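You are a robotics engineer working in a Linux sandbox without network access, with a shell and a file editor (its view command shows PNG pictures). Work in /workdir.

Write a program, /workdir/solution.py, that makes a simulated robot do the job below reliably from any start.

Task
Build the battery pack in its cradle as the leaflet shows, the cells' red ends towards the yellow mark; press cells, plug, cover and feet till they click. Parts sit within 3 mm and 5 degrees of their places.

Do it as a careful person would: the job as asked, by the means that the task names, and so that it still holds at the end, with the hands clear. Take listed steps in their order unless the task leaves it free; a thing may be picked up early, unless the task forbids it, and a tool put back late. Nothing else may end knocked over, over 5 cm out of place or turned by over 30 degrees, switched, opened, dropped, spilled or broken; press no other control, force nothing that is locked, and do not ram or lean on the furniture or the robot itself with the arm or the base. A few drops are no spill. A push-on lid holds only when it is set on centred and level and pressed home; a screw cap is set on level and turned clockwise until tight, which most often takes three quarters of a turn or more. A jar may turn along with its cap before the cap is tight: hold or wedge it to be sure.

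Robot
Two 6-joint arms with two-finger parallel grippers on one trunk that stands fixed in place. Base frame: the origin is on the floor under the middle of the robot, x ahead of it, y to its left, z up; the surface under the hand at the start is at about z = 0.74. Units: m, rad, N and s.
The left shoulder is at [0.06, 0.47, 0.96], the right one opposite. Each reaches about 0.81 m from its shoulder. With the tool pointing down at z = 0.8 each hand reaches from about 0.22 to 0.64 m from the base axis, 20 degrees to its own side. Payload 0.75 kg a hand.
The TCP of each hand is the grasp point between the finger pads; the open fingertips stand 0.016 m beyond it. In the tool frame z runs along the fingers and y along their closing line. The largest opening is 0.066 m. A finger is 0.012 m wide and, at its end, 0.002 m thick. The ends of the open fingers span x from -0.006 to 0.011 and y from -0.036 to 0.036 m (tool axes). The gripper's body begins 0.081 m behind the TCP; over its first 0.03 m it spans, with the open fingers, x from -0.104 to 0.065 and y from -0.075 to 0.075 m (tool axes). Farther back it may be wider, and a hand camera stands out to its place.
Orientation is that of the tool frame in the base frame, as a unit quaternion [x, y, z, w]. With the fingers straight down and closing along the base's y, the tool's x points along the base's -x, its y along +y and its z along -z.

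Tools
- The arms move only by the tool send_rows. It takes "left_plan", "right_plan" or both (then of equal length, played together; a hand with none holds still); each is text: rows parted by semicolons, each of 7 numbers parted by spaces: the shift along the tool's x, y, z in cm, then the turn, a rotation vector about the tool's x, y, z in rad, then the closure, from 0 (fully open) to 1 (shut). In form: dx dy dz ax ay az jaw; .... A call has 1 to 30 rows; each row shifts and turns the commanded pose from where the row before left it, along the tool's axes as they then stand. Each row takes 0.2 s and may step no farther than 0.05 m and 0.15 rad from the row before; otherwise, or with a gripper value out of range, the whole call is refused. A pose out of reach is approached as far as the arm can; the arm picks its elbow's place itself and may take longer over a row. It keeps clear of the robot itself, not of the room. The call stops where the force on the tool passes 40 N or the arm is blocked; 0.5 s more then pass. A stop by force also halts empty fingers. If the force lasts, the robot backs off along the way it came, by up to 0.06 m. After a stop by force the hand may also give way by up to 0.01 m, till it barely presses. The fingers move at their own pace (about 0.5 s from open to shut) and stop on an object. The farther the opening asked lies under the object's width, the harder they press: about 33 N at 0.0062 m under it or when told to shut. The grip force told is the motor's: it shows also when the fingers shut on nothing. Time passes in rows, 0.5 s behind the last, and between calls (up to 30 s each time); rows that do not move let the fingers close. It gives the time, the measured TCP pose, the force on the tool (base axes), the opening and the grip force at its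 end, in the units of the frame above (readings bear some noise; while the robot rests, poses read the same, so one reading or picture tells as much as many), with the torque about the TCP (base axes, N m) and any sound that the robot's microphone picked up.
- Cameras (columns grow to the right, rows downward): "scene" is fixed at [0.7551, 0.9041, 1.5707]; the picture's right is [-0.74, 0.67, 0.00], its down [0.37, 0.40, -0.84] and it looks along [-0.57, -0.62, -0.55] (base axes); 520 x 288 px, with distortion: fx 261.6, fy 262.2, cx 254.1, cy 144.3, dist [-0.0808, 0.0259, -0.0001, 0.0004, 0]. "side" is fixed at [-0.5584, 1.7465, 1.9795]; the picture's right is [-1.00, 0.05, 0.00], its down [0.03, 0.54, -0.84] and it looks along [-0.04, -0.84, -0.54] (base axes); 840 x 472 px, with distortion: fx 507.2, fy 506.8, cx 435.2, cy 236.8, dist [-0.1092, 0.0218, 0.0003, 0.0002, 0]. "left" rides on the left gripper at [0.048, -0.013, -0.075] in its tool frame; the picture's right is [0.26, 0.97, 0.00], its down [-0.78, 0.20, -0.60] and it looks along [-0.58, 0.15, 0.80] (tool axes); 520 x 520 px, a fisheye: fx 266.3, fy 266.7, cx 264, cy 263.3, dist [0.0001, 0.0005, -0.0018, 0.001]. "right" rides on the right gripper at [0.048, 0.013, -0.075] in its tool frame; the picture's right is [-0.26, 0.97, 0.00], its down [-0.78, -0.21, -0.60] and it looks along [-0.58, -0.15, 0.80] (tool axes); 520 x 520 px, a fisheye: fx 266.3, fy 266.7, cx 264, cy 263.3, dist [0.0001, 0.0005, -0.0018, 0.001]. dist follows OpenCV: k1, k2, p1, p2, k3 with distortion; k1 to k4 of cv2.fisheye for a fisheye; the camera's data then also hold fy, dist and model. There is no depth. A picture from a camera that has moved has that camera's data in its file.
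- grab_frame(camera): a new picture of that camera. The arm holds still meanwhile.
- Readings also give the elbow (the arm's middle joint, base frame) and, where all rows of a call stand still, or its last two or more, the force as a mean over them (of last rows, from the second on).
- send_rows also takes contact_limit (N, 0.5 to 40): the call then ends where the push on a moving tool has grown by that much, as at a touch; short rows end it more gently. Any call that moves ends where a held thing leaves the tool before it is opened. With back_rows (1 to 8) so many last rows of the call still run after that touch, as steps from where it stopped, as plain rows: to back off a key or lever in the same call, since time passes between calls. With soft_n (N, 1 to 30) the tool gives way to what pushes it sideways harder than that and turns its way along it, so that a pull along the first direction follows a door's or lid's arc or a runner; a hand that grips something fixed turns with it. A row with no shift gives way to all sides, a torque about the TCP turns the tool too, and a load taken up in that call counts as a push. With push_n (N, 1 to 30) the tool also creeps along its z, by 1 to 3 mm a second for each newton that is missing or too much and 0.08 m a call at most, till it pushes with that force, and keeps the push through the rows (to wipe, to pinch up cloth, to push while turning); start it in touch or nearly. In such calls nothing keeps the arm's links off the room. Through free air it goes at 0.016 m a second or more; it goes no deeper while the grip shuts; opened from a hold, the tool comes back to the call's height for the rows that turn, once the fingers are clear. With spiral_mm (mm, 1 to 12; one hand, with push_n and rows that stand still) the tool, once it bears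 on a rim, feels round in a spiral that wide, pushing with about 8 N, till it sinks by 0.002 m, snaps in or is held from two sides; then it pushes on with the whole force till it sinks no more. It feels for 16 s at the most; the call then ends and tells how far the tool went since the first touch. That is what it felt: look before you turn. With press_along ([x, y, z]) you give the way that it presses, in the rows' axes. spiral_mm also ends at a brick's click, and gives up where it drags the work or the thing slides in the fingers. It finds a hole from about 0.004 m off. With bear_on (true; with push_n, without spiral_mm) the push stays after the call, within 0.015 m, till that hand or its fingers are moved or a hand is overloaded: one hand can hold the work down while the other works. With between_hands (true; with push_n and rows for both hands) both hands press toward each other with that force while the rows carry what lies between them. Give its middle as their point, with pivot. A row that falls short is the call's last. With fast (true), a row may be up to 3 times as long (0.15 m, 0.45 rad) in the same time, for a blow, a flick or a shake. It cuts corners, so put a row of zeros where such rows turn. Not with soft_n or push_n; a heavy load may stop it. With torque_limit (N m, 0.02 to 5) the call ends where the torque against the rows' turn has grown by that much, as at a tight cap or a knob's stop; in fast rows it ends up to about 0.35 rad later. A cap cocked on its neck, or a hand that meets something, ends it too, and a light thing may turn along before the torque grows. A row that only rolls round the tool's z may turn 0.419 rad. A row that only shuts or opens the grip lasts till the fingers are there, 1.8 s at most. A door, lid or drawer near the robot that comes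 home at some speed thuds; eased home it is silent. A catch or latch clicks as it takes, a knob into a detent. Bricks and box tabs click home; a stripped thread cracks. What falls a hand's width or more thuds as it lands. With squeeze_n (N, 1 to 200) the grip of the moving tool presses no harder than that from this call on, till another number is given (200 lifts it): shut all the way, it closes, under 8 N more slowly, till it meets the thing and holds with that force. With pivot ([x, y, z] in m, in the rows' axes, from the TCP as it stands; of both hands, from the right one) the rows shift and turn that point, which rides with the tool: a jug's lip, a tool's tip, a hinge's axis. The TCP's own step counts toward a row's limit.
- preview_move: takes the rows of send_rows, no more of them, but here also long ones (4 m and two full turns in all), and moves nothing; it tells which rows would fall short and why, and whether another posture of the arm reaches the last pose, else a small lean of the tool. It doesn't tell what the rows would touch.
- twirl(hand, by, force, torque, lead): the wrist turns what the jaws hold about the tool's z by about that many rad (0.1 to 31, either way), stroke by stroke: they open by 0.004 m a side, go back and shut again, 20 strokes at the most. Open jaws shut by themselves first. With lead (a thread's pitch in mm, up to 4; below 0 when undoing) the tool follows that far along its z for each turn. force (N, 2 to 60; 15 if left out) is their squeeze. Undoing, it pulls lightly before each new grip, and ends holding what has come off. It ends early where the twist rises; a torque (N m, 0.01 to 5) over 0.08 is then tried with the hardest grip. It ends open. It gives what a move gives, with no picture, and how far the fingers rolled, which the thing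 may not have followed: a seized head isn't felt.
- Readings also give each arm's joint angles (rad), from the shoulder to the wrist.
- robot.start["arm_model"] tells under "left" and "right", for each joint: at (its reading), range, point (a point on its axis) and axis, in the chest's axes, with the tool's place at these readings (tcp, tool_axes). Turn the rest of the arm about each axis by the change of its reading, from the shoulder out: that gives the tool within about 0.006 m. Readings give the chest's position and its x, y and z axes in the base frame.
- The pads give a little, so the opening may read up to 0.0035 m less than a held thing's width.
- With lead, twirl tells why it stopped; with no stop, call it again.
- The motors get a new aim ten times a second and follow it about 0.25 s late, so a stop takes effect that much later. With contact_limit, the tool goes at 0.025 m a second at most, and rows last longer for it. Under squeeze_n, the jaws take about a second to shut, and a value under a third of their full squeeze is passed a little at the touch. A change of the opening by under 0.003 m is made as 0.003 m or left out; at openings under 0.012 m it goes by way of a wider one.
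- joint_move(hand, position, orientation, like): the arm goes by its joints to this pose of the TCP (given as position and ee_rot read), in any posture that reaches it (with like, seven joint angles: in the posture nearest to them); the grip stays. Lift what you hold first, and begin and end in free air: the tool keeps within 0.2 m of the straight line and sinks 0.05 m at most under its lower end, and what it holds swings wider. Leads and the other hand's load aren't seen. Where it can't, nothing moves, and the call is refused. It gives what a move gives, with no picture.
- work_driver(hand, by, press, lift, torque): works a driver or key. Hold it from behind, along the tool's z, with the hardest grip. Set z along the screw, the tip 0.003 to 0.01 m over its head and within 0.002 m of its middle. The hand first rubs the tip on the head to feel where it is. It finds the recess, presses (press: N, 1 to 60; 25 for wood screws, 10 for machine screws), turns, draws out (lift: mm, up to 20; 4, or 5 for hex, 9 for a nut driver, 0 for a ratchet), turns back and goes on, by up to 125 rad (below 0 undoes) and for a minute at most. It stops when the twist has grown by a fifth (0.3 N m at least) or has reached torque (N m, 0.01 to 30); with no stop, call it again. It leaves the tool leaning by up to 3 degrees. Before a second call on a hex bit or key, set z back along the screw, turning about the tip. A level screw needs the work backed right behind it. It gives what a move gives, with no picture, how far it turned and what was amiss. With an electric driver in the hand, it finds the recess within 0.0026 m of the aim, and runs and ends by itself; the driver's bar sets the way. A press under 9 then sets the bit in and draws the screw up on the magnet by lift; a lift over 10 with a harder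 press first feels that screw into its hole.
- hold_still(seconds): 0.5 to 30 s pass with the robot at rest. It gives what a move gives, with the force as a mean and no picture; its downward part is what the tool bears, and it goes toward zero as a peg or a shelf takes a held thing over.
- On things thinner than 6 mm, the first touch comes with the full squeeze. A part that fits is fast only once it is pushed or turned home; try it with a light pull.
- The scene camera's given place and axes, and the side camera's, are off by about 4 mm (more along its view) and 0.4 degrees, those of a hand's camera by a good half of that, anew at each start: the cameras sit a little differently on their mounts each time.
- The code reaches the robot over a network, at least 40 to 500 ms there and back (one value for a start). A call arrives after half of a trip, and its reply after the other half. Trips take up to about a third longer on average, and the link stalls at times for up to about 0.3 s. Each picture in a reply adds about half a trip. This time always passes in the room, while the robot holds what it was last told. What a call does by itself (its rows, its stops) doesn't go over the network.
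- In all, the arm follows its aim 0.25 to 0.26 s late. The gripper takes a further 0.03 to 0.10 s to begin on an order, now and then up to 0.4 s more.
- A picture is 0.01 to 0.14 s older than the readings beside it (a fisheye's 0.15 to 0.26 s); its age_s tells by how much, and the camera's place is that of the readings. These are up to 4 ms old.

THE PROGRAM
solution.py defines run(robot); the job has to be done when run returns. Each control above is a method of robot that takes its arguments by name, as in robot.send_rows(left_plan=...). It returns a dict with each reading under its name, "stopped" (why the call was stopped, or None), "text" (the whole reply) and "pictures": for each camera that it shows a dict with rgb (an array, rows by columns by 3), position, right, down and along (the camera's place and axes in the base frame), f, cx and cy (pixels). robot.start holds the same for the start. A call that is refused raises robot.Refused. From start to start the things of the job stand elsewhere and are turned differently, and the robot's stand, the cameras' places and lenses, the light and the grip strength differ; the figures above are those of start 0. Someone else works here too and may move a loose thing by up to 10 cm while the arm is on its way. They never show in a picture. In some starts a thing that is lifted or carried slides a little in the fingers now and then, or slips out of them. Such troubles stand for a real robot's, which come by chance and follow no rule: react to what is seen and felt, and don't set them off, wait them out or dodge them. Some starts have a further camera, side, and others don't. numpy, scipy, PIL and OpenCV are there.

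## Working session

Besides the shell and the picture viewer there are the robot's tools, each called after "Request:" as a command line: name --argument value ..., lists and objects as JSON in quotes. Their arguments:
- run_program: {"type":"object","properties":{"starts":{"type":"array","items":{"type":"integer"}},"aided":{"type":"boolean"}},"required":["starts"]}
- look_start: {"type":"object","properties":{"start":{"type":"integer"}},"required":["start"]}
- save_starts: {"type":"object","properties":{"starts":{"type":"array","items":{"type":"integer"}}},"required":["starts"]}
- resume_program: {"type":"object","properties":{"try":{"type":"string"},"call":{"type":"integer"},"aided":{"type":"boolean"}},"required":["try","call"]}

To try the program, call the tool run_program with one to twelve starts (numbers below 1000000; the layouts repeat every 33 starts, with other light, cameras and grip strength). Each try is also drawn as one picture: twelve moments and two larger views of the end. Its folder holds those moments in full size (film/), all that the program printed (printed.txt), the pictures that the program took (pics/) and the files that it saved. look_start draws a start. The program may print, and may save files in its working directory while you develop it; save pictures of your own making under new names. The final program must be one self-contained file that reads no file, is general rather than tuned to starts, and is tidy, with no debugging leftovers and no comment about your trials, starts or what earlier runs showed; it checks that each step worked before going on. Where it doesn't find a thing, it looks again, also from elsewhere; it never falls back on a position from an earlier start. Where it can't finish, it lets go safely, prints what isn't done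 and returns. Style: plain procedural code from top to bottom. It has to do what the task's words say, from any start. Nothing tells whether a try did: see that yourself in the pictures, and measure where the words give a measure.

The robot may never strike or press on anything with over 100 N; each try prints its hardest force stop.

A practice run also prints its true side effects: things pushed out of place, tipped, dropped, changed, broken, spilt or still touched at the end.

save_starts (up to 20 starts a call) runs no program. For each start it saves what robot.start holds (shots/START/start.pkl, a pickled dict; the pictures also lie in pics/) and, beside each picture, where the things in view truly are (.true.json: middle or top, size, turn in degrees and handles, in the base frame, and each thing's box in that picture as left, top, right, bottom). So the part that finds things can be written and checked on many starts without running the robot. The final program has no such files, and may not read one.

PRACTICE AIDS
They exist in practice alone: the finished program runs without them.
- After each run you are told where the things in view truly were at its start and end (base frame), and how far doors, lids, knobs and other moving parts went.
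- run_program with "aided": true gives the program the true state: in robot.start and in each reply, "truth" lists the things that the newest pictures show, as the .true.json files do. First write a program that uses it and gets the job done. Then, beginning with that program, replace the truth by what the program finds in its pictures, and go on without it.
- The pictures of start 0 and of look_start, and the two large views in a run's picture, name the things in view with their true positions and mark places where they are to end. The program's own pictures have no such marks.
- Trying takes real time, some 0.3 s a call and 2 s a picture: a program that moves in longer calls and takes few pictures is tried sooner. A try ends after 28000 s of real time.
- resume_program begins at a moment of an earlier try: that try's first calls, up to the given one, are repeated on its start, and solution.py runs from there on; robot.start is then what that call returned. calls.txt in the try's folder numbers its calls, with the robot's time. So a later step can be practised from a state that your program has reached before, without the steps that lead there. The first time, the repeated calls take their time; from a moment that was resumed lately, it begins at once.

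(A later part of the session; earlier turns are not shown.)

```bash
cd /workdir; cat src/g_act.py
```

```text
# ---------------------------------------------------------------- moving about

def underside(kind):
    """Points along the lower and upper rims of a thing."""
    low, high = np.reshape(SOLIDS[kind][0], (3, 2)).T * MM
    return np.array([(x, y, z) for x in np.linspace(low[0], high[0], int((high[0] - low[0]) / 0.012) + 2)
                     for y in np.linspace(low[1], high[1], 3) for z in (low[2], high[2])])


def travel(hand, goal, held=None):
    """Goes to the pose, no higher than is needed to pass over everything; tells whether it got there."""
    points = np.vstack([finger_points(max(opening(hand), S['jaw'][hand])), BODY])
    if held:
        points = np.vstack([points, apply(held['grip'], underside(held['kind']))])
    path = np.array([tool(hand)] + route(hand, tool(hand), goal, 0.015))
    heights = widened(np.maximum(height_map(held), np.clip(2 * S['strangers'], 0.012, 0.135)), 25)
    z = path[:, 2, 3] + np.clip(sinking(heights, path, points) + 0.018, 0, None)
    z = np.maximum.reduce([z, np.r_[z[1:], 0], np.r_[0, z[:-1]]])
    z = np.minimum(np.maximum.accumulate(z), np.maximum.accumulate(z[::-1])[::-1])
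    raised = [pulled_in(hand, shift(z=height - M[2, 3]) @ M) for M, height in zip(path, z)]
    first, last = (raised[:1] * 2 * int(z[0] - path[0, 2, 3] > 0.004)), (raised[-1:] * int(z[-1] - goal[2, 3] > 0.004))
    return move(hand, *first, *raised[1:-1][::1 if held else 2], *last * 2, goal)


def carry(hand, goal, thing):
    """Travels with the thing, going higher if the arm is stopped; tells whether the fingers still hold it."""
    if not travel(hand, goal, thing) and holds(hand, thing):
        rise(hand, 0.04)
        travel(hand, goal, thing)
    return holds(hand, thing)


def settle(hand, goal, across, height, pace=0.012, free=True):
    """Moves straight to the pose and tries again while the tool misses it by more than across or height."""
    for _ in range(5):
        if not move(hand, goal, pace=pace, free=free):
            return False
        miss = (tool(hand) - goal)[:3, 3]
        if np.hypot(miss[0], miss[1]) < across and abs(miss[2]) < height:
            break
    return True


def rise(hand, height):
    return move(hand, pulled_in(hand, shift(z=height) @ tool(hand)), pace=0.012, free=False)


def go_to_rest(hand):
    S['jaw'][hand] = WIDEST
    if np.linalg.norm(tool(hand)[:3, 3] - rest_pose(hand)[:3, 3]) > 0.03 and not travel(hand, rest_pose(hand)):
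        rise(hand, 0.08)
        travel(hand, rest_pose(hand))


def look_around():
    """Finds all loose things anew."""
    for hand in HANDS:
        go_to_rest(hand)
    survey(overview())
    move_both({hand: [rest_pose(hand)] for hand in HANDS})


# ---------------------------------------------------------------- measuring from close by

def close_views(point, count):
    """Pictures of the point from near by and from different sides."""
    options = {hand: [view_pose(hand, point, distance, yaw * DEG, tilt) for distance in (0.16, 0.22) for yaw in range(0, 360, 30)
                      for tilt in (0, 16)] for hand in HANDS}
    options = {hand: [M for M in poses if M is not None] for hand, poses in options.items()}
    pictures, maps = [], terrain()
    for _ in range(count):
        cost, hand, M = cheapest(options, maps, WIDEST)
        if cost > 8:
            break
        go_to_rest(OTHER[hand])
        S['jaw'][hand] = WIDEST
        travel(hand, M)
        pictures.append(look(hand))
        options = {hand: [other for other in options[hand] if np.linalg.norm(((other - M) @ mount(hand))[:2, 3]) > 0.05]}
    return pictures


def inspect(thing):
    """Finds a small thing anew from near by; tells whether it is there."""
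    kind, point = thing['kind'], thing['pose'][:3, 3]
    pictures = close_views(point, 2)
    if pictures:
        S['things'] = [one for one in S['things'] if one is not thing]
        count = len(S['things'])
        find(pictures, kind, point[:2], (0.06, 0.06))
        return len(S['things']) > count
    return True


def search_closely(kind):
    """Looks from near by for things that the overview has not shown: where one was let go, and at the cradle."""
    points = list(apply(S['cradle'], [(0.06, 0, 0.01), (-0.06, 0, 0.01)]))
    for point in [S['let go at'][kind]] + points if kind in S['let go at'] else points:
        pictures = close_views(point, 2) if missing(kind) else []
        if pictures:
            find(pictures, kind, point[:2], (0.15, 0.15))


def track(picture, thing):
    """Measures a resting thing anew; tells whether it is about where it was thought to be."""
    kind, boxes, start = thing['kind'], others(thing), thing['pose']
    height, lean = 0.0012, 0.03 if kind == 'cell' else 0.01
    if kind == 'foot' and start[2, 3] < TABLE + 0.003:  # its outline tells little about its height
        height, start = 0.0003, shift(z=TABLE - start[2, 3]) @ start
    result = refit([picture], kind, start, 0.002, height, lean, boxes)
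    if result['share'] < 0.7:
        start = scan(picture, SHAPES[kind], start, 0.009, 10 * DEG, boxes)
        result = clearly_better(result, refit([picture], kind, start, 0.003, height, lean, boxes))
    if result['share'] < 0.6 and kind in MAY_LIE_HIGH:
        result = clearly_better(result, refit_askew([picture], kind, thing['pose'], boxes))
    if result['share'] < (0.4 if kind == 'foot' else 0.5) or result['count'] < 14:
        return False
    thing['pose'] = result['pose']
    return True


def squeezed(grip):
    """The pose in the tool frame that a thing takes when the fingers shut on it."""
    axis = np.abs(grip[1, :3]).argmax()
    side = grip[:3, axis] * np.sign(grip[1, axis])
    turn = rot(np.cross(side, [0, 1, 0]))
    at_tips = apply(inv(grip), TIP.mean(0)) * (np.arange(3) != axis)
    return pose(turn @ grip[:3, :3], TIP.mean(0) - turn @ grip[:3, :3] @ at_tips)


def measure_grip(picture, thing):
    """Measures how the thing lies between the fingers; tells whether it is seen there."""
    kind, frame = thing['kind'], true_pose(picture['hand'], picture['tool'])
    closing = np.abs(thing['grip'][1, :3]) > 0.7
    usual = HELD_SHAPES.get(kind, [SHAPES[kind]])
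    results = []
    for shapes, slide, turn, radii in ((usual + SHADED_SHAPES.get(kind, []), 0.0008, 1 * DEG, (5, 3, 2, 2)),
                                       (usual, 0.005, 8 * DEG, (16, 12, 9, 7, 5, 3, 2, 2))):
        spread = np.r_[np.where(closing, 0.0005, slide), np.where(closing, turn, 1 * DEG)]
        if kind == 'cell':
            spread[3] = 1e-5
        if kind == 'foot':  # its outline tells little about how deep it sits between the fingers, or how it leans
            spread[np.abs(thing['grip'][2, :3]).argmax()], spread[3:] = 0.0002, 0.5 * DEG
        fits = [fit([picture], shape, frame @ thing['grip'], spread, radii=radii) for shape in shapes]
        results.append(max(fits, key=lambda result: result['count']))
    result = clearly_better(*results)
    if result['share'] < 0.45 or result['count'] < 10:
        return False
    thing['grip'] = inv(frame) @ result['pose']
    return True


def seat_frame(kind):
    """The frame in which the seats for that kind are given."""
    return known('cradle' if kind == 'shell' else 'shell')[0]['pose']


def measure_station(picture, kind, held=None):
    """Where this picture has that frame. It also keeps track of the shell's play in the cradle."""
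    cradle, = known('cradle')
    frame = true_pose(picture['hand'], picture['tool'])
    boxes = [bulk(dict(held, pose=frame @ held['grip']), 1.5 * MM)] if held else []
    boxes += others(held, cradle, *known('cover', True))
    pack = [bulk(thing, MM) for thing in known('shell', True) + known('cover', True)]
    good = lambda result: result['share'] > 0.45 and result['count'] > 25
    spread = np.array([0.0008] * 3 + [0.004] * 3)
    plate = fit([picture], cradle_shape, cradle['pose'], spread, boxes + pack, (5, 3, 2, 2))
    change = plate['pose'] @ inv(cradle['pose']) if good(plate) else np.eye(4)
    if kind == 'shell':
        return change @ cradle['pose']
    start = change @ seat_frame(kind)
    result = fit([picture], SHAPES['closed pack' if known('cover', True) else 'shell'], start,
                 [0.0009, 0.0006, 0.0002, 0.001, 0.001, 0.004], boxes, (6, 4, 3, 2, 2))
    if not good(result):
        return start
    sure = good(plate) * (1 - np.diag(np.linalg.inv(plate['info'] + np.diag(spread ** -2))) / spread ** 2)
    x, y, _, _, _, turn = untwist(inv(start) @ result['pose']) * sure
    play = seat_frame(kind) @ lying(x, y, 0, turn) @ inv(seat_frame(kind))
    play = lying(*play[:2, 3], 0, turn)
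    for thing in S['things']:
        if thing['placed'] and thing is not cradle:
            thing['pose'] = play @ thing['pose']
    return result['pose']


def relative_to_seat(kind, place, X):
    """The pose X in the frame of a seat at that place, for a symmetric thing the nearer way round."""
    return max((inv(one) @ X for one in variants(kind, place, (0,), True)), key=lambda offset: offset[0, 0])


def offset_from_seat(picture, thing, seat):
    """The thing's pose relative to its seat, or None if it is not seen near there."""
    kind = thing['kind']
    station = measure_station(picture, kind)
    start = station @ (seat if kind == 'board' else inv(seat_frame(kind)) @ thing['pose'])
    height, lean = (0.0007, 0.02) if kind in ('foot', 'board') else (0.003, 0.05)
    result = refit([picture], kind, upright(start) if kind == 'cell' else start, 0.003, height, lean, others(thing, *known('cradle')))
    if result['share'] < 0.4 or result['count'] < 12:
        return None
    return relative_to_seat(kind, station @ seat, result['pose'])


# ---------------------------------------------------------------- taking and putting

def holds(hand, thing):
    width = thickness(thing['kind'], inv(thing['grip']))
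    return not S['slipped'] and width - 0.005 < opening(hand) < width + 0.004


def let_go(hand, thing):
    if thing['kind'] != 'board':
        relax(hand)
    thing['pose'] = tool(hand) @ thing['grip']
    S['let go at'][thing['kind']] = np.r_[thing['pose'][:2, 3], CRADLE_TOP]
    set_jaw(hand, thickness(thing['kind'], inv(thing['grip'])) + 0.004)
    rise(hand, 0.02)
    S['jaw'][hand] = WIDEST
    rise(hand, 0.025)


def take(plan):
    """Picks the thing up as planned; tells whether the hand holds it."""
    hand, thing, G = plan['hand'], plan['thing'], plan['grasp']
    kind, planned = thing['kind'], thing['pose']
    in_thing = inv(planned) @ plan['from'] @ G
    go_to_rest(OTHER[hand])
    S['jaw'][hand] = WIDEST
    there = travel(hand, shift(z=0.06) @ planned @ in_thing)
    for height in (0.03, 0.018):
        if not there or not track(look(hand), thing):
            return start_over(hand, planned @ in_thing)
        miss = untwist(inv(planned) @ thing['pose'])
        if np.linalg.norm(miss[:3]) > 0.01 or np.linalg.norm(miss[3:]) > 12 * DEG:
            return False
        goal = thing['pose'] @ in_thing
        if height < 0.02:
            S['jaw'][hand] = min(thickness(kind, G) + LEEWAY, WIDEST)
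        there = settle(hand, shift(z=height) @ goal, 0.0013 if height < 0.02 else 0.01, 0.01)
    if not there or not settle(hand, goal, 0.003, 0.0013, 0.006, False):
        return start_over(hand, goal)
    if kind == 'cell' and abs(goal[2, 1]) > 0.34:  # the lower finger has to stay on the bench while it closes
        push(hand, np.array([0, 0, -2.0]), 2, 0.002)
        set_jaw(hand, 0.023)
        push(hand, np.array([0, 0, -2.0]), 2, 0.002)
    set_jaw(hand, 0)
    at_pick, S['slipped'] = tool(hand), False
    thing['grip'] = squeezed(inv(at_pick) @ goal @ inv(G))
    if holds(hand, thing) and rise(hand, 0.03):
        if measure_grip(look(hand), thing) or kind == 'foot':  # a foot may not stand out against the bench
            return True
        move(hand, at_pick, pace=0.007, free=False)
    let_go(hand, thing)
    return start_over(hand, goal)


def start_over(hand, grasp_pose):
    """Notes that a grasp has failed and looks at everything again."""
    S['failed'].append((hand, grasp_pose))
    rise(hand, 0.03)
    look_around()
    return False


def set_down(plan):
    """Puts the held thing on a free spot of the bench."""
    hand, thing = plan['hand'], plan['thing']
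    goal = lambda height: shift(z=height) @ plan['to'] @ inv(thing['grip'])
    if carry(hand, goal(0.025), thing):
        measure_grip(look(hand), thing)
        move(hand, goal(0.008))
        move(hand, goal(0), pace=0.004, free=False)
        push(hand, np.array([0, 0, -2.0]), 2, 0.001)
    let_go(hand, thing)
    thing['pose'] = plan['rest']
    if S['slipped'] or not track(look(hand), thing) and thing['kind'] != 'plug':
        look_around()


# How high over its seat a thing is still free, where it begins to bear, under which height it is
# surely past the seat's rim, and under which it is as good as home.
MOUTH = {'shell': 0.011, 'cell': 0.016, 'board': 0.015, 'plug': 0.009, 'cover': 0.012, 'foot': 0.008}
BEARS = {'shell': 0.0, 'cell': 0.004, 'board': 0.002, 'plug': 0.002, 'cover': 0.003, 'foot': 0.002}
ENTERED = {'shell': 0.0022, 'cell': 0.008, 'board': 0.0055, 'plug': 0.0045, 'cover': 0.0034, 'foot': 0.0028}
HOME = {'shell': 0.0012, 'cell': 0.003, 'board': 0.0055, 'plug': 0.003, 'cover': 0.0025, 'foot': 0.0012}
TOP = {'cell': 9, 'plug': 10, 'cover': 16, 'foot': 12}  # mm over its origin; only these kinds click


def press(hand, forces, clicks):
    """Bears down with each force in turn, till more than so many clicks have been heard."""
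    for force in forces:
        if S['clicks'] > clicks or push(hand, np.array([0, 0, -force]), 3, 0.0015)['stopped']:
            break


def press_with_fingertips(thing, place):
    """Presses on the top of a thing that lies loose in its seat; tells whether it is home."""
    kind, clicks, heights = thing['kind'], S['clicks'], []
    for along in {'cover': (0, -45, 45), 'cell': (0, -12, 12)}.get(kind, (0, 0)):
        poses = grasps((0, 180) if kind == 'cell' else (0, 90, 180, 270), PITCHES, (along,), TOP[kind] + 5, 0.7 * MM)
        cost, hand, goal = cheapest(dict.fromkeys(HANDS, list(place @ np.array(poses))), terrain(thing), 0)
        if cost > 10:
            continue
        go_to_rest(OTHER[hand])
        S['jaw'][hand] = 0
        if travel(hand, shift(z=0.02) @ goal) and settle(hand, shift(z=0.004) @ goal, 0.001, 0.003):
            move(hand, shift(z=-0.002) @ goal, pace=0.003, free=False)
            press(hand, (4, 10, 16, 21, 26), clicks)
            heights.append(tool(hand)[2, 3] - goal[2, 3] + 0.005)
            relax(hand)
        rise(hand, 0.03)
        if S['clicks'] > clicks:
            return True
    return max(np.abs(heights), default=1) < 0.002


def lower_into_seat(hand, thing, seat):
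    """Brings the held thing down into the seat and presses it; tells whether it has gone in."""
    kind, clicks = thing['kind'], S['clicks']
    goal = lambda height: shift(z=height) @ place @ inv(thing['grip'])
    offset = lambda: (tool(hand) @ thing['grip'] - place)[:3, 3]
    within = lambda height, across: S['clicks'] > clicks or offset()[2] < height and np.hypot(*offset()[:2]) < across
    for height, across in ((MOUTH[kind] + 0.003, 0.003), (MOUTH[kind], 0.0008)):
        picture = look(hand)
        measure_grip(picture, thing)
        place = measure_station(picture, kind, thing) @ seat
        settle(hand, goal(height), across, 0.003)
        if not holds(hand, thing):
            return False
    move(hand, goal(BEARS[kind]), pace=0.003, free=False)
    for last in (False, True):
        press(hand, (3, 8), clicks)
        if kind in TOP and offset()[2] < ENTERED[kind]:
            press(hand, (14, 20), clicks)
        if last or within(HOME[kind], 0.0016 if kind == 'shell' else 0.003) or not holds(hand, thing):
            break
        feel_round(hand)
    entered = within((HOME if kind == 'foot' else ENTERED)[kind], 0.003)
    if entered and kind == 'board':  # it drops the last bit in its guides, as the fingers cannot open between the cells
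        relax(hand)
        settle(hand, goal(0.0058), 0.003, 0.0016, free=False)
        entered = offset()[2] < 0.0085
    if not entered:
        relax(hand)
        rise(hand, max(MOUTH[kind] + 0.004 - offset()[2], 0))
    return entered


def lies_in_seat(kind, offset, across):
    return (offset is not None and np.abs(offset[:2, 3]).max() < across and abs(yaw_of(offset)) < 5 * DEG
            and offset[2, 3] < {'shell': 0.0025, 'cover': 0.0045}.get(kind, 0.01))


def mark_placed(thing, X):
    thing.update(pose=seat_frame(thing['kind']) @ X, placed=True)
    return True


def press_home(picture, thing, seat):
    """Checks in the picture that the thing lies in the seat and presses it, if it clicks; tells whether it is home."""
    kind = thing['kind']
    offset = offset_from_seat(picture, thing, seat)
    if offset is None:
        look_around()
        return False
    thing.update(pose=seat_frame(kind) @ seat @ offset, checked=True)
    if not lies_in_seat(kind, offset, 0.004 if kind in ('cell', 'cover') else 0.0027):
        return False
    if kind in TOP and not press_with_fingertips(thing, seat_frame(kind) @ seat):
        return False
    return mark_placed(thing, seat @ lying(*offset[:2, 3], 0, yaw_of(offset)) if kind == 'shell' else seat)


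def put_in(plan, seat):
    """Brings the held thing into its seat and presses it home; tells whether it sits there."""
    hand, thing = plan['hand'], plan['thing']
    kind, clicks, entered = thing['kind'], S['clicks'], False
    as_held = inv(seat_frame(kind)) @ plan['to']
    carry(hand, shift(z=MOUTH[kind] + 0.018) @ plan['to'] @ inv(thing['grip']), thing)
    for _ in range(8 if kind == 'board' else 4):
        entered = entered or holds(hand, thing) and lower_into_seat(hand, thing, as_held)
    if not entered and holds(hand, thing):
        set_down(dict(plan, to=plan['from'], rest=thing['pose']))
        return False
    let_go(hand, thing)
    if not entered:
        look_around()
        return False
    if kind == 'shell':
        move(hand, view_pose(hand, plan['to'][:3, 3], 0.17, yaw_of(plan['to']) + np.pi / 2 * SIDE[hand]))
    if S['clicks'] == clicks or kind not in TOP:
        return press_home(look(hand), thing, seat)
    measure_station(look(hand), kind)
    return mark_placed(thing, seat)


def fill_from_near(kind, seat):
    """Presses home a thing that has fallen into the seat; tells whether the seat is filled."""
    for thing in known(kind, False):
        if not thing.get('checked') and lies_in_seat(kind, relative_to_seat(kind, seat_frame(kind) @ seat, thing['pose']), 0.006):
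            return any(press_home(picture, thing, seat) for picture in close_views(thing['pose'][:3, 3], 1))
    return False
```

```bash
cd /workdir; cat src/e_find.py; cat dev/trace.py dev/drops.py
```

```text
# ---------------------------------------------------------------- finding things

# How each kind looks from above: the height of that view, then weighted patches (mm) of the colour layers.
PATTERNS = {
    'cradle': (6, [*((name, 1, (-135, 135, -38, 38)) for name in ('cream', 'green', 'red', 'yellow')),
                   ('cream', -0.3, (-135, 135, 46, 54)), ('cream', -0.3, (-135, 135, -54, -46)),
                   ('cream', -0.15, (143, 151, -38, 38)), ('cream', -0.15, (-151, -143, -38, 38))]),
    'holder': (4, [('blue', 1, (-120, 120, -44, 44))]),
    'shell': (5, [('dark', 0.7, (-108, 106, -27, 27)), ('yellow', 0.3, (112, 126, -25, 25)),
                  ('dark', -0.15, (-110, 110, 34, 42)), ('dark', -0.15, (-110, 110, -42, -34))]),
    'cover': (10, [('dark', 1, (-108, 108, -27, 27)), ('dark', -0.2, (-110, 110, 38, 46)), ('dark', -0.2, (-110, 110, -46, -38)),
                   *((name, weight, (x, x + 12, -27, 27)) for name, weight in (('dark', -0.15), ('yellow', -0.5)) for x in (114, -126))]),
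    'cell': (10, [('green', 0.55, (-30, 19, -6, 6)), ('red', 0.45, (23, 31, -6, 6))]),
    'plug': (15, [('cream', 0.8, (-8, 8, -18, 18)), ('gold', 0.5, (-8, 8, -18, 18)), ('cream', -0.25, (-26, -18, -20, 20)),
                  ('cream', -0.25, (18, 26, -20, 20)), ('cream', -0.25, (-10, 10, 28, 36)), ('cream', -0.25, (-10, 10, -36, -28))]),
    'foot': (12, [('level', 4, (-10, 10, -5, 5)), ('level', -1.2, (-12, 12, 8, 11)), ('level', -1.2, (-12, 12, -11, -8)),
                  ('level', -0.8, (13, 16, -7, 7)), ('level', -0.8, (-16, -13, -7, 7)), ('plain', 1, (-10, 10, -5, 5)),
                  ('strange', -4, (-35, 35, -30, 30))]),
}
GRID = 2 * MM
BENCH_MIDDLE, BENCH_HALF = (0.5, -0.1), (0.32, 0.6)


def paint(image, places, points, value):
    """Fills the hull of the points in an image that lies on the grid of places."""
    step = places[0, 1, 0] - places[0, 0, 0]
    hull = cv2.convexHull(np.int32(np.round((points[:, :2] - places[0, 0, :2]) / step * 16)))
    cv2.fillConvexPoly(image, hull, value, cv2.LINE_8, 4)


def candidates(pictures, kind, middle, half, taken, count, level=TABLE):
    """The best places for a thing of that kind, apart from the things taken: (score, pose) each."""
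    height, patches = PATTERNS[kind]
    places = plane(middle, half, level + height * MM, GRID)
    names = sorted({name for name, _, _ in patches})
    maps, seen = evidence(pictures, places, names, taken)
    stack = np.dstack([maps[name] for name in names])
    size = int(max(np.hypot(max(np.abs(box[:2])), max(np.abs(box[2:]))) for _, _, box in patches) * MM / GRID) + 1
    stack = cv2.copyMakeBorder(stack, size, size, size, size, cv2.BORDER_CONSTANT)
    u, v = np.meshgrid(*[np.arange(-size, size + 1) * GRID / MM] * 2)
    best, angles = np.full(seen.shape, -9.0), np.zeros(seen.shape)
    for angle in np.arange(0, 360 if kind in ('shell', 'cell') else 180, 4 if size > 25 else 7.5) * DEG:
        x, y = u * np.cos(angle) + v * np.sin(angle), v * np.cos(angle) - u * np.sin(angle)
        kernel = np.zeros(u.shape + (len(names),), np.float32)
        for name, weight, (x0, x1, y0, y1) in patches:
            inside = np.clip(np.minimum.reduce([x - x0, x1 - x, y - y0, y1 - y]) * MM / GRID + 0.5, 0, 1)
            kernel[..., names.index(name)] += weight * inside / inside.sum()
        score = cv2.matchTemplate(stack, kernel, cv2.TM_CCORR)
        angles[score > best] = angle
        best = np.maximum(best, score)
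    found = []
    for _ in range(count):
        at = np.unravel_index(best.argmax(), best.shape)
        X = lying(*places[at][:2], level, angles[at])
        found.append((best[at], X))
        paint(best, places, apply(X, corners(np.add(SOLIDS[kind][0], [-5, 5] * 3))), -9)
    return found


def best_views(pictures, point, count):
    """The pictures that show the point from nearest."""
    views = [picture for picture in pictures
             if sample(picture['free'], pixels(picture, apply(inv(eye(picture)), point[None])))[0] > 0.99]
    return sorted(views, key=lambda picture: np.linalg.norm(eye(picture)[:3, 3] - point))[:count]


def upright(X):
    """A cell's pose, rolled so that its y is level."""
    y = unit(np.cross([0, 0, 1], X[:3, 0]))
    return pose(np.stack([X[:3, 0], y, np.cross(X[:3, 0], y)], 1), X[:3, 3])


def refit(pictures, kind, start, across, height, lean, boxes, radii=(7, 5, 3, 2, 2)):
    """Fits a thing that rests near start; the numbers are how far off that may be."""
    up = np.abs(start[2, :3]) > 0.7
    spread = np.r_[np.where(up, height, across), np.where(up, 12 * across, lean)]
    if kind == 'cell':
        spread[3] = 1e-5
    result = fit(pictures, SHAPES[kind], start, spread, boxes, radii, 1.2 if kind == 'foot' else 3.0)
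    if kind == 'cell':
        result['pose'] = upright(result['pose'])
    return result


def refit_askew(pictures, kind, start, boxes):
    """Fits a thing that may lie higher than start, and lean either way along its length."""
    lean = 0.25 if kind == 'cell' else 0.07
    results = [refit(pictures, kind, shift(z=height) @ start @ pose(ry(turn)), 0.004, 0.005, 0.2, boxes, (9, 7, 5, 3, 2, 2))
               for height, turn in ((0, 0), (0.006, 0), (0.003, lean), (0.003, -lean))]
    return max(results, key=lambda result: result['count'])


def clearly_better(usual, other):
    return other if other['count'] > 1.15 * usual['count'] + 3 else usual


def comb_score(picture, X):
    """How well the stripes that the picture shows lie where a plug at X has its comb."""
    score = 0.0
    y = np.linspace(-18.8, 18.8, 48, endpoint=False)
    lines = [(8 * s, z, s, 0) for s in (1, -1) for z in (-7, -5, 0, 3, 6)] + [(x, 10 * s, 0, s) for s in (1, -1) for x in (-6, -3, 4, 6)]
    viewer = apply(inv(X), eye(picture)[:3, 3])
    for x, z, *normal in lines:
        at = pixels(picture, apply(inv(eye(picture)) @ X, np.c_[0 * y + x, y, 0 * y + z] * MM))
        if unit(viewer - [x * MM, 0, z * MM])[::2] @ normal > 0.3 and sample(picture['free'], at).min() > 0.99:
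            blue = sample(picture['smooth'], at)[:, 2]
            stripes = abs(np.mean((blue - blue.mean()) * np.exp(2j * np.pi * y / 4.7))) / (blue.mean() + 10)
            score += (stripes - 0.008) * (1 if x > 3 and z > -2 else -1)
    return score


def plug_pose(pictures, X, boxes):
    """Fits the plug, whose length lies along X's y, and tells from its comb which side is up."""
    options = []
    for turn, height in ((0, 10), (-90, 8)):
        start = lying(*X[:2, 3], X[2, 3] + height * MM, yaw_of(X)) @ pose(ry(turn * DEG))
        results = [refit([picture], 'plug', start, 0.004, 0.0012, 0.03, boxes) for picture in pictures]
        best = max(results, key=lambda result: result['count'])
        for flip in (np.eye(3), rx(np.pi), ry(np.pi), rz(np.pi)):
            score = sum(comb_score(picture, result['pose'] @ pose(flip)) + 0.25 * result['share'] for picture, result in zip(pictures, results))
            options.append(dict(best, pose=best['pose'] @ pose(flip), score=score))
    return max(options, key=lambda option: option['score'])


def board_pose(pictures, holder):
    """Fits the board in the clips along either edge of the holder."""
    results = []
    for side in (1, -1):
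        start = holder['pose'] @ shift(0, 0.039 * side, 0.004)
        results.append(refit(best_views(pictures, start[:3, 3], 3), 'board', start, 0.003, 0.001, 0.02, others()))
    return max(results, key=lambda result: result['share'])


def foot_score(pictures, X):
    """Near 1 if X has an even top of about the bench's grey, a little pinker, and dark sides."""
    features = []
    for picture in pictures:
        at = lambda points: pixels(picture, apply(inv(eye(picture)) @ X, points))
        colour = lambda points: np.log(sample(picture['smooth'], at(points)) + 4).reshape(-1, 3)
        top = colour(plane((0, 0), (0.009, 0.0045), 0.012, 1.5 * MM))
        ring = np.array([[0.028 * np.cos(a), 0.025 * np.sin(a), 0] for a in np.linspace(0, 2 * np.pi, 40)])
        bare = sample(layers(picture)['plain'] * picture['free'], at(ring)) > 0.5
        r, g, b = top.mean(0) - np.median(colour(ring)[bare] if bare.sum() > 3 else top, 0)
        viewer = apply(inv(X), eye(picture)[:3, 3])
        sides = [colour(np.array([side])).mean() - top.mean() for side in MM * np.array([(12, 0, 6), (-12, 0, 6), (0, 7, 6), (0, -7, 6)])
                 if (viewer - side)[:2] @ unit(side[:2]) > 0.25 * viewer[2]]
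        features.append([((r + b) / 2 - g - 0.011) / 0.01, (r - b - 0.006) / 0.022, (g + 0.05) / 0.09,
                         max(top.mean(1).std() - 0.025, 0) / 0.015, max(max(sides, default=-0.45) + 0.45, 0) / 0.15])
    return 1 - np.square(np.median(features, 0)).sum() / 10


LEAST_SCORE = {'cradle': 0.45, 'holder': 0.6, 'shell': 0.75, 'cover': 0.7, 'cell': 0.62, 'plug': 0.6, 'foot': 1.0}
MAY_LIE_HIGH = ('shell', 'cover', 'cell')
COUNT = {'holder': 1, 'shell': 1, 'cover': 1, 'cell': 6, 'board': 1, 'plug': 1, 'foot': 2}


def known(kind, placed=None):
    return [thing for thing in S['things'] if thing['kind'] == kind and placed in (None, thing['placed'])]


def missing(kind):
    return COUNT[kind] - len(known(kind))


def add_things(kind, results):
    """Takes the best of the fits, each a (score, pose), for the things that are missing."""
    for _, X in sorted(results, key=lambda result: -result[0]):
        if missing(kind) and all(np.linalg.norm((X - one['pose'])[:3, 3]) > 0.012 for one in known(kind)):
            S['things'].append({'kind': kind, 'pose': X, 'placed': False})


def find_on_bench(pictures, kind, middle, half):
    """Finds the things of that kind that lie on the bench, or not much higher."""
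    flat = ('cradle', 'holder', 'shell', 'cover')
    taken = [thing for thing in S['things'] if thing['kind'] not in flat or kind in ('plug', 'foot') or
             kind != 'cell' and thing['kind'] in flat[2:]]
    results = []
    for score, X in candidates(pictures, kind, middle, half, taken, missing(kind) + 2 + 28 * (kind == 'foot')):
        views = best_views(pictures, X[:3, 3], 3)
        if score < LEAST_SCORE[kind] or not views:
            continue
        if kind == 'plug':
            result = plug_pose(views, X, others())
        elif kind == 'cell':
            result = refit(views, kind, X @ shift(z=0.011), 0.004, 0.004, 0.12, others())
        else:
            result = refit(views, kind, X, 0.005, 0.0012, 0.01, others(), (9, 7, 5, 3, 2, 2) if kind in flat else (4, 3, 2, 2))
        if kind in MAY_LIE_HIGH and result['share'] < 0.75:
            result = clearly_better(result, refit_askew(views, kind, result['pose'], others()))
        if kind == 'foot':
            score = foot_score(best_views(pictures, X[:3, 3], 4), result['pose'])
        if result['share'] > (0.3 if kind == 'foot' else 0.4) and score > 0.5:
            results.append((score + 0.2 * result['share'], result['pose']))
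    add_things(kind, results)


def find_on_top(pictures, kind, middle, half):
    """Finds the things of that kind that have come to lie on top of others."""
    taken = [dict(thing, kind='red end') for thing in known('cell')] if kind == 'cell' else known('shell', False) + known('cover')
    results = []
    for level in TABLE + np.arange(8, 33, 8) * MM:
        for score, X in candidates(pictures, kind, middle, half, taken, 4 if kind == 'cell' else 1, level):
            views = best_views(pictures, X[:3, 3], 4)
            if score > LEAST_SCORE[kind] and views:
                result = refit_askew(views, kind, X @ shift(z=0.009 * (kind == 'cell')), others())
                if result['share'] > 0.55 and result['count'] > 40:
                    results.append((result['count'] * result['share'], result['pose']))
    add_things(kind, results)


def find(pictures, kind, middle, half):
    """Adds to the known things those of that kind that are missing and show in this part of the bench."""
    if kind == 'board':
        add_things(kind, [(r['share'], r['pose']) for holder in known('holder') for r in [board_pose(pictures, holder)] if r['share'] > 0.4])
    elif missing(kind):
        find_on_bench(pictures, kind, middle, half)
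    if missing(kind) and kind in MAY_LIE_HIGH:
        find_on_top(pictures, kind, middle, half)


# ---------------------------------------------------------------- the room on the bench

MAP = plane((0.55, -0.05), (0.4, 0.7), TABLE, MM)
COARSE = MAP[::10, ::10]
TRUNK = (0.18, 0.91)  # the robot's own trunk reaches to this x, up to this z


def open_view(picture):
    """Mask of the pixels that show bench, floor or a known thing."""
    level = cv2.GaussianBlur(np.log(picture['smooth'].mean(2) + 4), (0, 0), 1.0)
    even = np.hypot(cv2.Sobel(level, -1, 1, 0), cv2.Sobel(level, -1, 0, 1)) < 0.11
    plain = np.uint8((layers(picture)['plain'] > 0.5) & even & (picture['free'] > 0))
    labels = cv2.connectedComponents(cv2.erode(plain, np.ones((3, 3), np.uint8)), connectivity=4)[1].astype(np.float32)
    near = np.round(pixels(picture, apply(inv(eye(picture)), plane((0.42, -0.08), (0.14, 0.45), TABLE, 0.01)))).astype(int)
    near = labels[near[..., 1].clip(0, len(labels) - 1), near[..., 0].clip(0, labels.shape[1] - 1)]
    names, counts = np.unique(near[near > 0], return_counts=True)
    bench = cv2.dilate(np.uint8(np.isin(labels, names[counts > 8])), np.ones((7, 7), np.uint8))
    floor = cv2.morphologyEx(np.uint8(layers(picture)['floor'] > 0.3), cv2.MORPH_OPEN, np.ones((13, 13), np.uint8))
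    return cv2.morphologyEx(bench | floor | covered(picture, S['things'], 10), cv2.MORPH_CLOSE, np.ones((5, 5), np.uint8)) * picture['free']


def map_strangers(pictures):
    """How high things that are not part of the job may stand, and where the bench is bare."""
    levels = np.arange(0, 0.27, 0.015)
    points = COARSE[None] + (levels[:, None] * [0, 0, 1])[:, None, None]
    clear, seen = np.zeros(points.shape[:3], bool), np.zeros(COARSE.shape[:2], bool)
    for picture in pictures:
        at = pixels(picture, apply(inv(eye(picture)), points))
        clear |= sample(open_view(picture), at) > 0.5
        seen |= sample(picture['free'], at[0]) > 0.99
    heights = (np.cumprod(~clear, 0).sum(0) * 0.015 * seen * (COARSE[..., 0] > 0.27)).astype(np.float32)
    depth = cv2.distanceTransform(np.uint8((heights > 0) | ~seen & (COARSE[..., 0] > 0.42)), cv2.DIST_L2, 3) * 0.01
    wide = cv2.dilate(np.uint8(depth > 0.075), cv2.getStructuringElement(cv2.MORPH_ELLIPSE, (21, 21)))
    heights = np.minimum(heights, np.where(wide, 0.015 + 1.8 * depth, 0.135))  # wide things are leaflets, which lean back
    heights = cv2.dilate(heights, np.ones((3, 3), np.uint8))
    maps, shown = evidence(pictures, COARSE, ['plain'], S['things'])
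    bare = seen & (heights == 0) & ((maps['plain'] > 0.5) | ~shown | clear[0] & (COARSE[..., 0] > 0.42))
    full = lambda image: np.repeat(np.repeat(np.pad(image, 1, 'edge'), 10, 0), 10, 1)[15:, 15:][:MAP.shape[0], :MAP.shape[1]]
    S['strangers'], S['bare'] = full(heights), full(bare)


def survey(pictures):
    """Finds all loose things anew."""
    S['things'] = [thing for thing in S['things'] if thing['placed']]
    for kind in COUNT:
        find(pictures, kind, BENCH_MIDDLE, BENCH_HALF)
    map_strangers(pictures)


def height_map(*but):
    """How high everything stands over the bench, but for the things given."""
    heights = np.where(MAP[..., 0] < TRUNK[0] - 0.012, np.float32(TRUNK[1] - TABLE - 0.015), S['strangers'])
    boxes = [apply(thing['pose'], corners(box)) for thing in S['things'] if not any(thing is one for one in but)
             for box in SOLIDS[thing['kind']]]
    own = np.zeros_like(heights)
    for points in sorted(boxes, key=lambda points: points[:, 2].max()):
        paint(own, MAP, points, points[:, 2].max() - TABLE)
    return np.maximum(heights, own)


import pickle, time, traceback
np.set_printoptions(linewidth=200, suppress=True, precision=1)
LOG, FITS, TRUTH, EVENTS, CUR = [], [], [], [], {}
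LIMIT = [5, 9]
NOTES = open('notes.txt', 'w')
def note(*a):
    print(f"[{S['reading']['t']:.0f}|{len(LOG) - 1}]", *a, file=NOTES, flush=True)
    if a[0] in ('PUT', 'SURVEY', 'TIPS', '  STOP', 'ANCHOR'): EVENTS.append({'PUT': lambda: a[1][:2] + '+-'[not a[2]], 'SURVEY': lambda: 'S' + a[1], 'TIPS': lambda: 'tips' + '+-'[not a[1]], '  STOP': lambda: 'slip' if 'left the' in a[1] else 'STOP', 'ANCHOR': lambda: 'anchor'}[a[0]]())
_look = look
def look(hand):
    raw = S['robot'].grab_frame(camera=hand)
    p = prepare(hand, raw['pictures'][hand], opening(hand))
    p['index'] = len(LOG)
    LOG.append({k: v for k, v in p.items() if k not in ('smooth', 'free', 'rgb')})
    LOG[-1].update(t=S['reading']['t'], truth=raw.get('truth'), things=[dict(t) for t in S.get('things', [])])
    return p
_fit = fit
def fit(pictures, shape, start, spread, boxes=(), *a, **k):
    r = _fit(pictures, shape, start, spread, boxes, *a, **k)
    o = shape(apply(inv(r['pose']), eye(pictures[0])[:3, 3])).astype(np.float32) if len(pictures) == 1 else None
    FITS.append(dict(r, pics=[p.get('index') for p in pictures], outline=o, start=start, spread=spread, boxes=boxes))
    return r
def six(M): return untwist(M) * [1000, 1000, 1000, 1 / DEG, 1 / DEG, 1 / DEG]
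def lean(M): return int(np.degrees(np.arccos(min(1, -M[2, 2]))))
_plan = plan_seating
def plan_seating(things, seats, park=False):
    p = _plan(things, seats, park)
    if np.isfinite(p['cost']):
        note('PLAN', things[0]['kind'], p['hand'], 'spot' if p['spot'] else f"seat{p['seat']}", f"cost {p['cost']:.1f} lean", lean(p['from'] @ p['grasp']), lean(p['to'] @ p['grasp']), 'from', p['from'][:3, 3] * 1000, 'to', p['to'][:3, 3] * 1000)
    else: note('PLAN', things[0]['kind'], 'none')
    return p
_track = track
def track(picture, thing):
    before = thing['pose']; n = len(FITS)
    ok = _track(picture, thing)
    r = max(FITS[n:], key=lambda r: r['count'])
    note(' track', ok, six(inv(before) @ r['pose']), r['count'], f"{r['share']:.2f}")
    return ok
_grip = measure_grip
def measure_grip(picture, thing):
    before = thing['grip']; n = len(FITS)
    ok = _grip(picture, thing)
    note(' grip', ok, six(inv(before) @ thing['grip']), [(f['count'], round(float(f['share']), 2)) for f in FITS[n:]], f"w {picture['opening'] * 1000:.1f}")
    return ok
_station = measure_station
def measure_station(picture, kind, held=None):
    n = len(FITS); before = seat_frame(kind)
    r = _station(picture, kind, held)
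    CUR['station'] = r
    note(' station', six(inv(before) @ r), 'play', six(inv(before) @ seat_frame(kind))[[0, 1, 5]], [(f['count'], round(float(f['share']), 2)) for f in FITS[n:]])
    return r
_settle = settle
def settle(hand, goal, *a, **k):
    r = _settle(hand, goal, *a, **k)
    e = tool(hand) @ inv(goal)
    note(' settle', (tool(hand)[:3, 3] - goal[:3, 3]) * 1000, rotvec(e[:3, :3]) / DEG)
    return r
_send = send
def send(paths, **options):
    r = _send(paths, **options)
    if r['stopped']: note('  FELT' if 'push_n' in options else '  STOP', r['stopped'][:170])
    for line in r['text'].split('\n'):
        if not line.startswith(('t:', 'left', 'right', 'chest', 'stopped', 'stops so')) and 'stops so far' not in line: note('  SAID', line[:150])
    return r
_push = push
def push(hand, force, *a, **k):
    r = _push(hand, force, *a, **k)
    if CUR.get('seat') is not None:
        t = CUR['plan']['thing']; F = inv(CUR['station'])
        at = (tool(hand) @ t['grip'])[:3, 3] if opening(hand) > 0.005 or t['kind'] == 'board' else apply(tool(hand), TIP.mean(0))
        note('  push', -force[2], (apply(F, at) - CUR['seat'][:3, 3]) * 1000, r[hand + '_wrist_force'][2])
    return r
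_take = take
def take(plan):
    CUR['plan'] = plan; CUR['seat'] = None
    r = _take(plan)
    note('TAKE', r, apply(inv(plan['thing']['grip']), TIP).round(4).ravel() * 1000 if r else '')
    return r
_lower = lower_into_seat
def lower_into_seat(hand, thing, seat):
    CUR['seat'] = seat; c = S['clicks']
    r = _lower(hand, thing, seat); note('LOWER', r, 'clicks', S['clicks'] - c); return r
_feel = feel_round
def feel_round(hand):
    _feel(hand); t = CUR['plan']['thing']; EVENTS.append('spiral')
    note('  push', 'spiral', (apply(inv(CUR['station']), (tool(hand) @ t['grip'])[:3, 3]) - CUR['seat'][:3, 3]) * 1000, 0)
_offset = offset_from_seat
def offset_from_seat(*a):
    r = _offset(*a); note(' offset', None if r is None else six(r), FITS[-1]['count'], f"{FITS[-1]['share']:.2f}"); return r
_tips = press_with_fingertips
def press_with_fingertips(*a):
    r = _tips(*a); note('TIPS', r); return r
_put = put_in
def put_in(plan, seat):
    r = _put(plan, seat); note('PUT', plan['thing']['kind'], r)
    CUR['bad'] = CUR.get('bad', 0) + (not r)
    if CUR['bad'] > LIMIT[0]: raise Exception('too many bad puts')
    return r
MOVES = []
_learn = learn_friction
def learn_friction(hand):
    goal, lead = S['goal'][hand]
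    MOVES.append(dict(hand=hand, t=S['reading']['t'], goal=goal, lead=lead, aim=joints(hand, S['aim'][hand]), read=read_joints(hand), band=S['band'][hand].copy(), w=opening(hand), jaw=S['jaw'][hand]))
    _learn(hand)
_anchor = anchor
def anchor(hand):
    if LOG: note('ANCHOR', hand, tool(hand)[:3, 3] * 1000)
    _anchor(hand)
_inspect = inspect
def inspect(thing):
    r = _inspect(thing); note('INSPECT', r, [t['pose'][2, :3] for t in known(thing['kind'])]); return r
_survey = survey
def survey(pictures):
    _survey(pictures)
    note('SURVEY', ''.join(str(len(known(k))) for k in COUNT))
    CUR['surveys'] = CUR.get('surveys', 0) + 1
    if CUR['surveys'] > LIMIT[1]: raise Exception('too many surveys')
_closely = search_closely
def search_closely(kind):
    _closely(kind); note('CLOSELY', kind, missing(kind)); EVENTS.append('close' + '+-'[missing(kind) > 0])
_top = find_on_top
def find_on_top(pictures, kind, *a):
    n = missing(kind); _top(pictures, kind, *a); note('ONTOP', kind, n, missing(kind), S['things'][-1]['pose'][:3, 3] * 1000); EVENTS.append('top' + '+-'[missing(kind) == n])
_home = press_home
def press_home(picture, thing, seat):
    CUR['plan'] = dict(CUR.get('plan', {}), thing=thing); CUR['seat'] = seat
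    r = _home(picture, thing, seat); note('HOME', r); return r
_run = run
def run(robot):
    try: _run(robot)
    except Exception: traceback.print_exc(file=__import__('sys').stdout)
    finally:
        keep = {k: S[k] for k in S if k not in ('robot', 'reading')}
        pickle.dump(dict(pics=LOG, fits=FITS, S=keep, moves=MOVES), open('log.pkl', 'wb'))
        print(' '.join(EVENTS), 'cpu', round(time.process_time()))

LIMIT[:] = 12, 16
_carry = carry
DROPS = {'shell': 1, 'cell': 3, 'cover': 1}
def carry(hand, goal, thing):
    rng = CUR.setdefault('rng', np.random.default_rng(int(abs(S['cradle'][1, 3]) * 1e7)))
    kind = thing['kind']
    if not CUR['plan']['spot'] and DROPS.get(kind) and rng.random() < (0.25 + 0.08 * len(known('cell', True)) if kind == 'cell' else 0.7):
        DROPS[kind] -= 1
        path = [tool(hand)] + route(hand, tool(hand), goal, 0.005)
        way = np.linalg.norm((goal - tool(hand))[:2, 3])
        back = rng.uniform(0, 0.05 if kind == 'cell' else 0.1)
        spot = path[int(max(0, 1 - back / (way + 1e-6)) * (len(path) - 1))].copy(); spot[2, 3] = goal[2, 3] + 0.008
        _carry(hand, pulled_in(hand, spot), thing)
        if holds(hand, thing):
            set_jaw(hand, opening(hand) + 0.008); set_jaw(hand, 0); S['slipped'] = True
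            note('DROP', kind, tool(hand)[:3, 3] * 1000); EVENTS.append('DROP')
        return False
    return _carry(hand, goal, thing)
```

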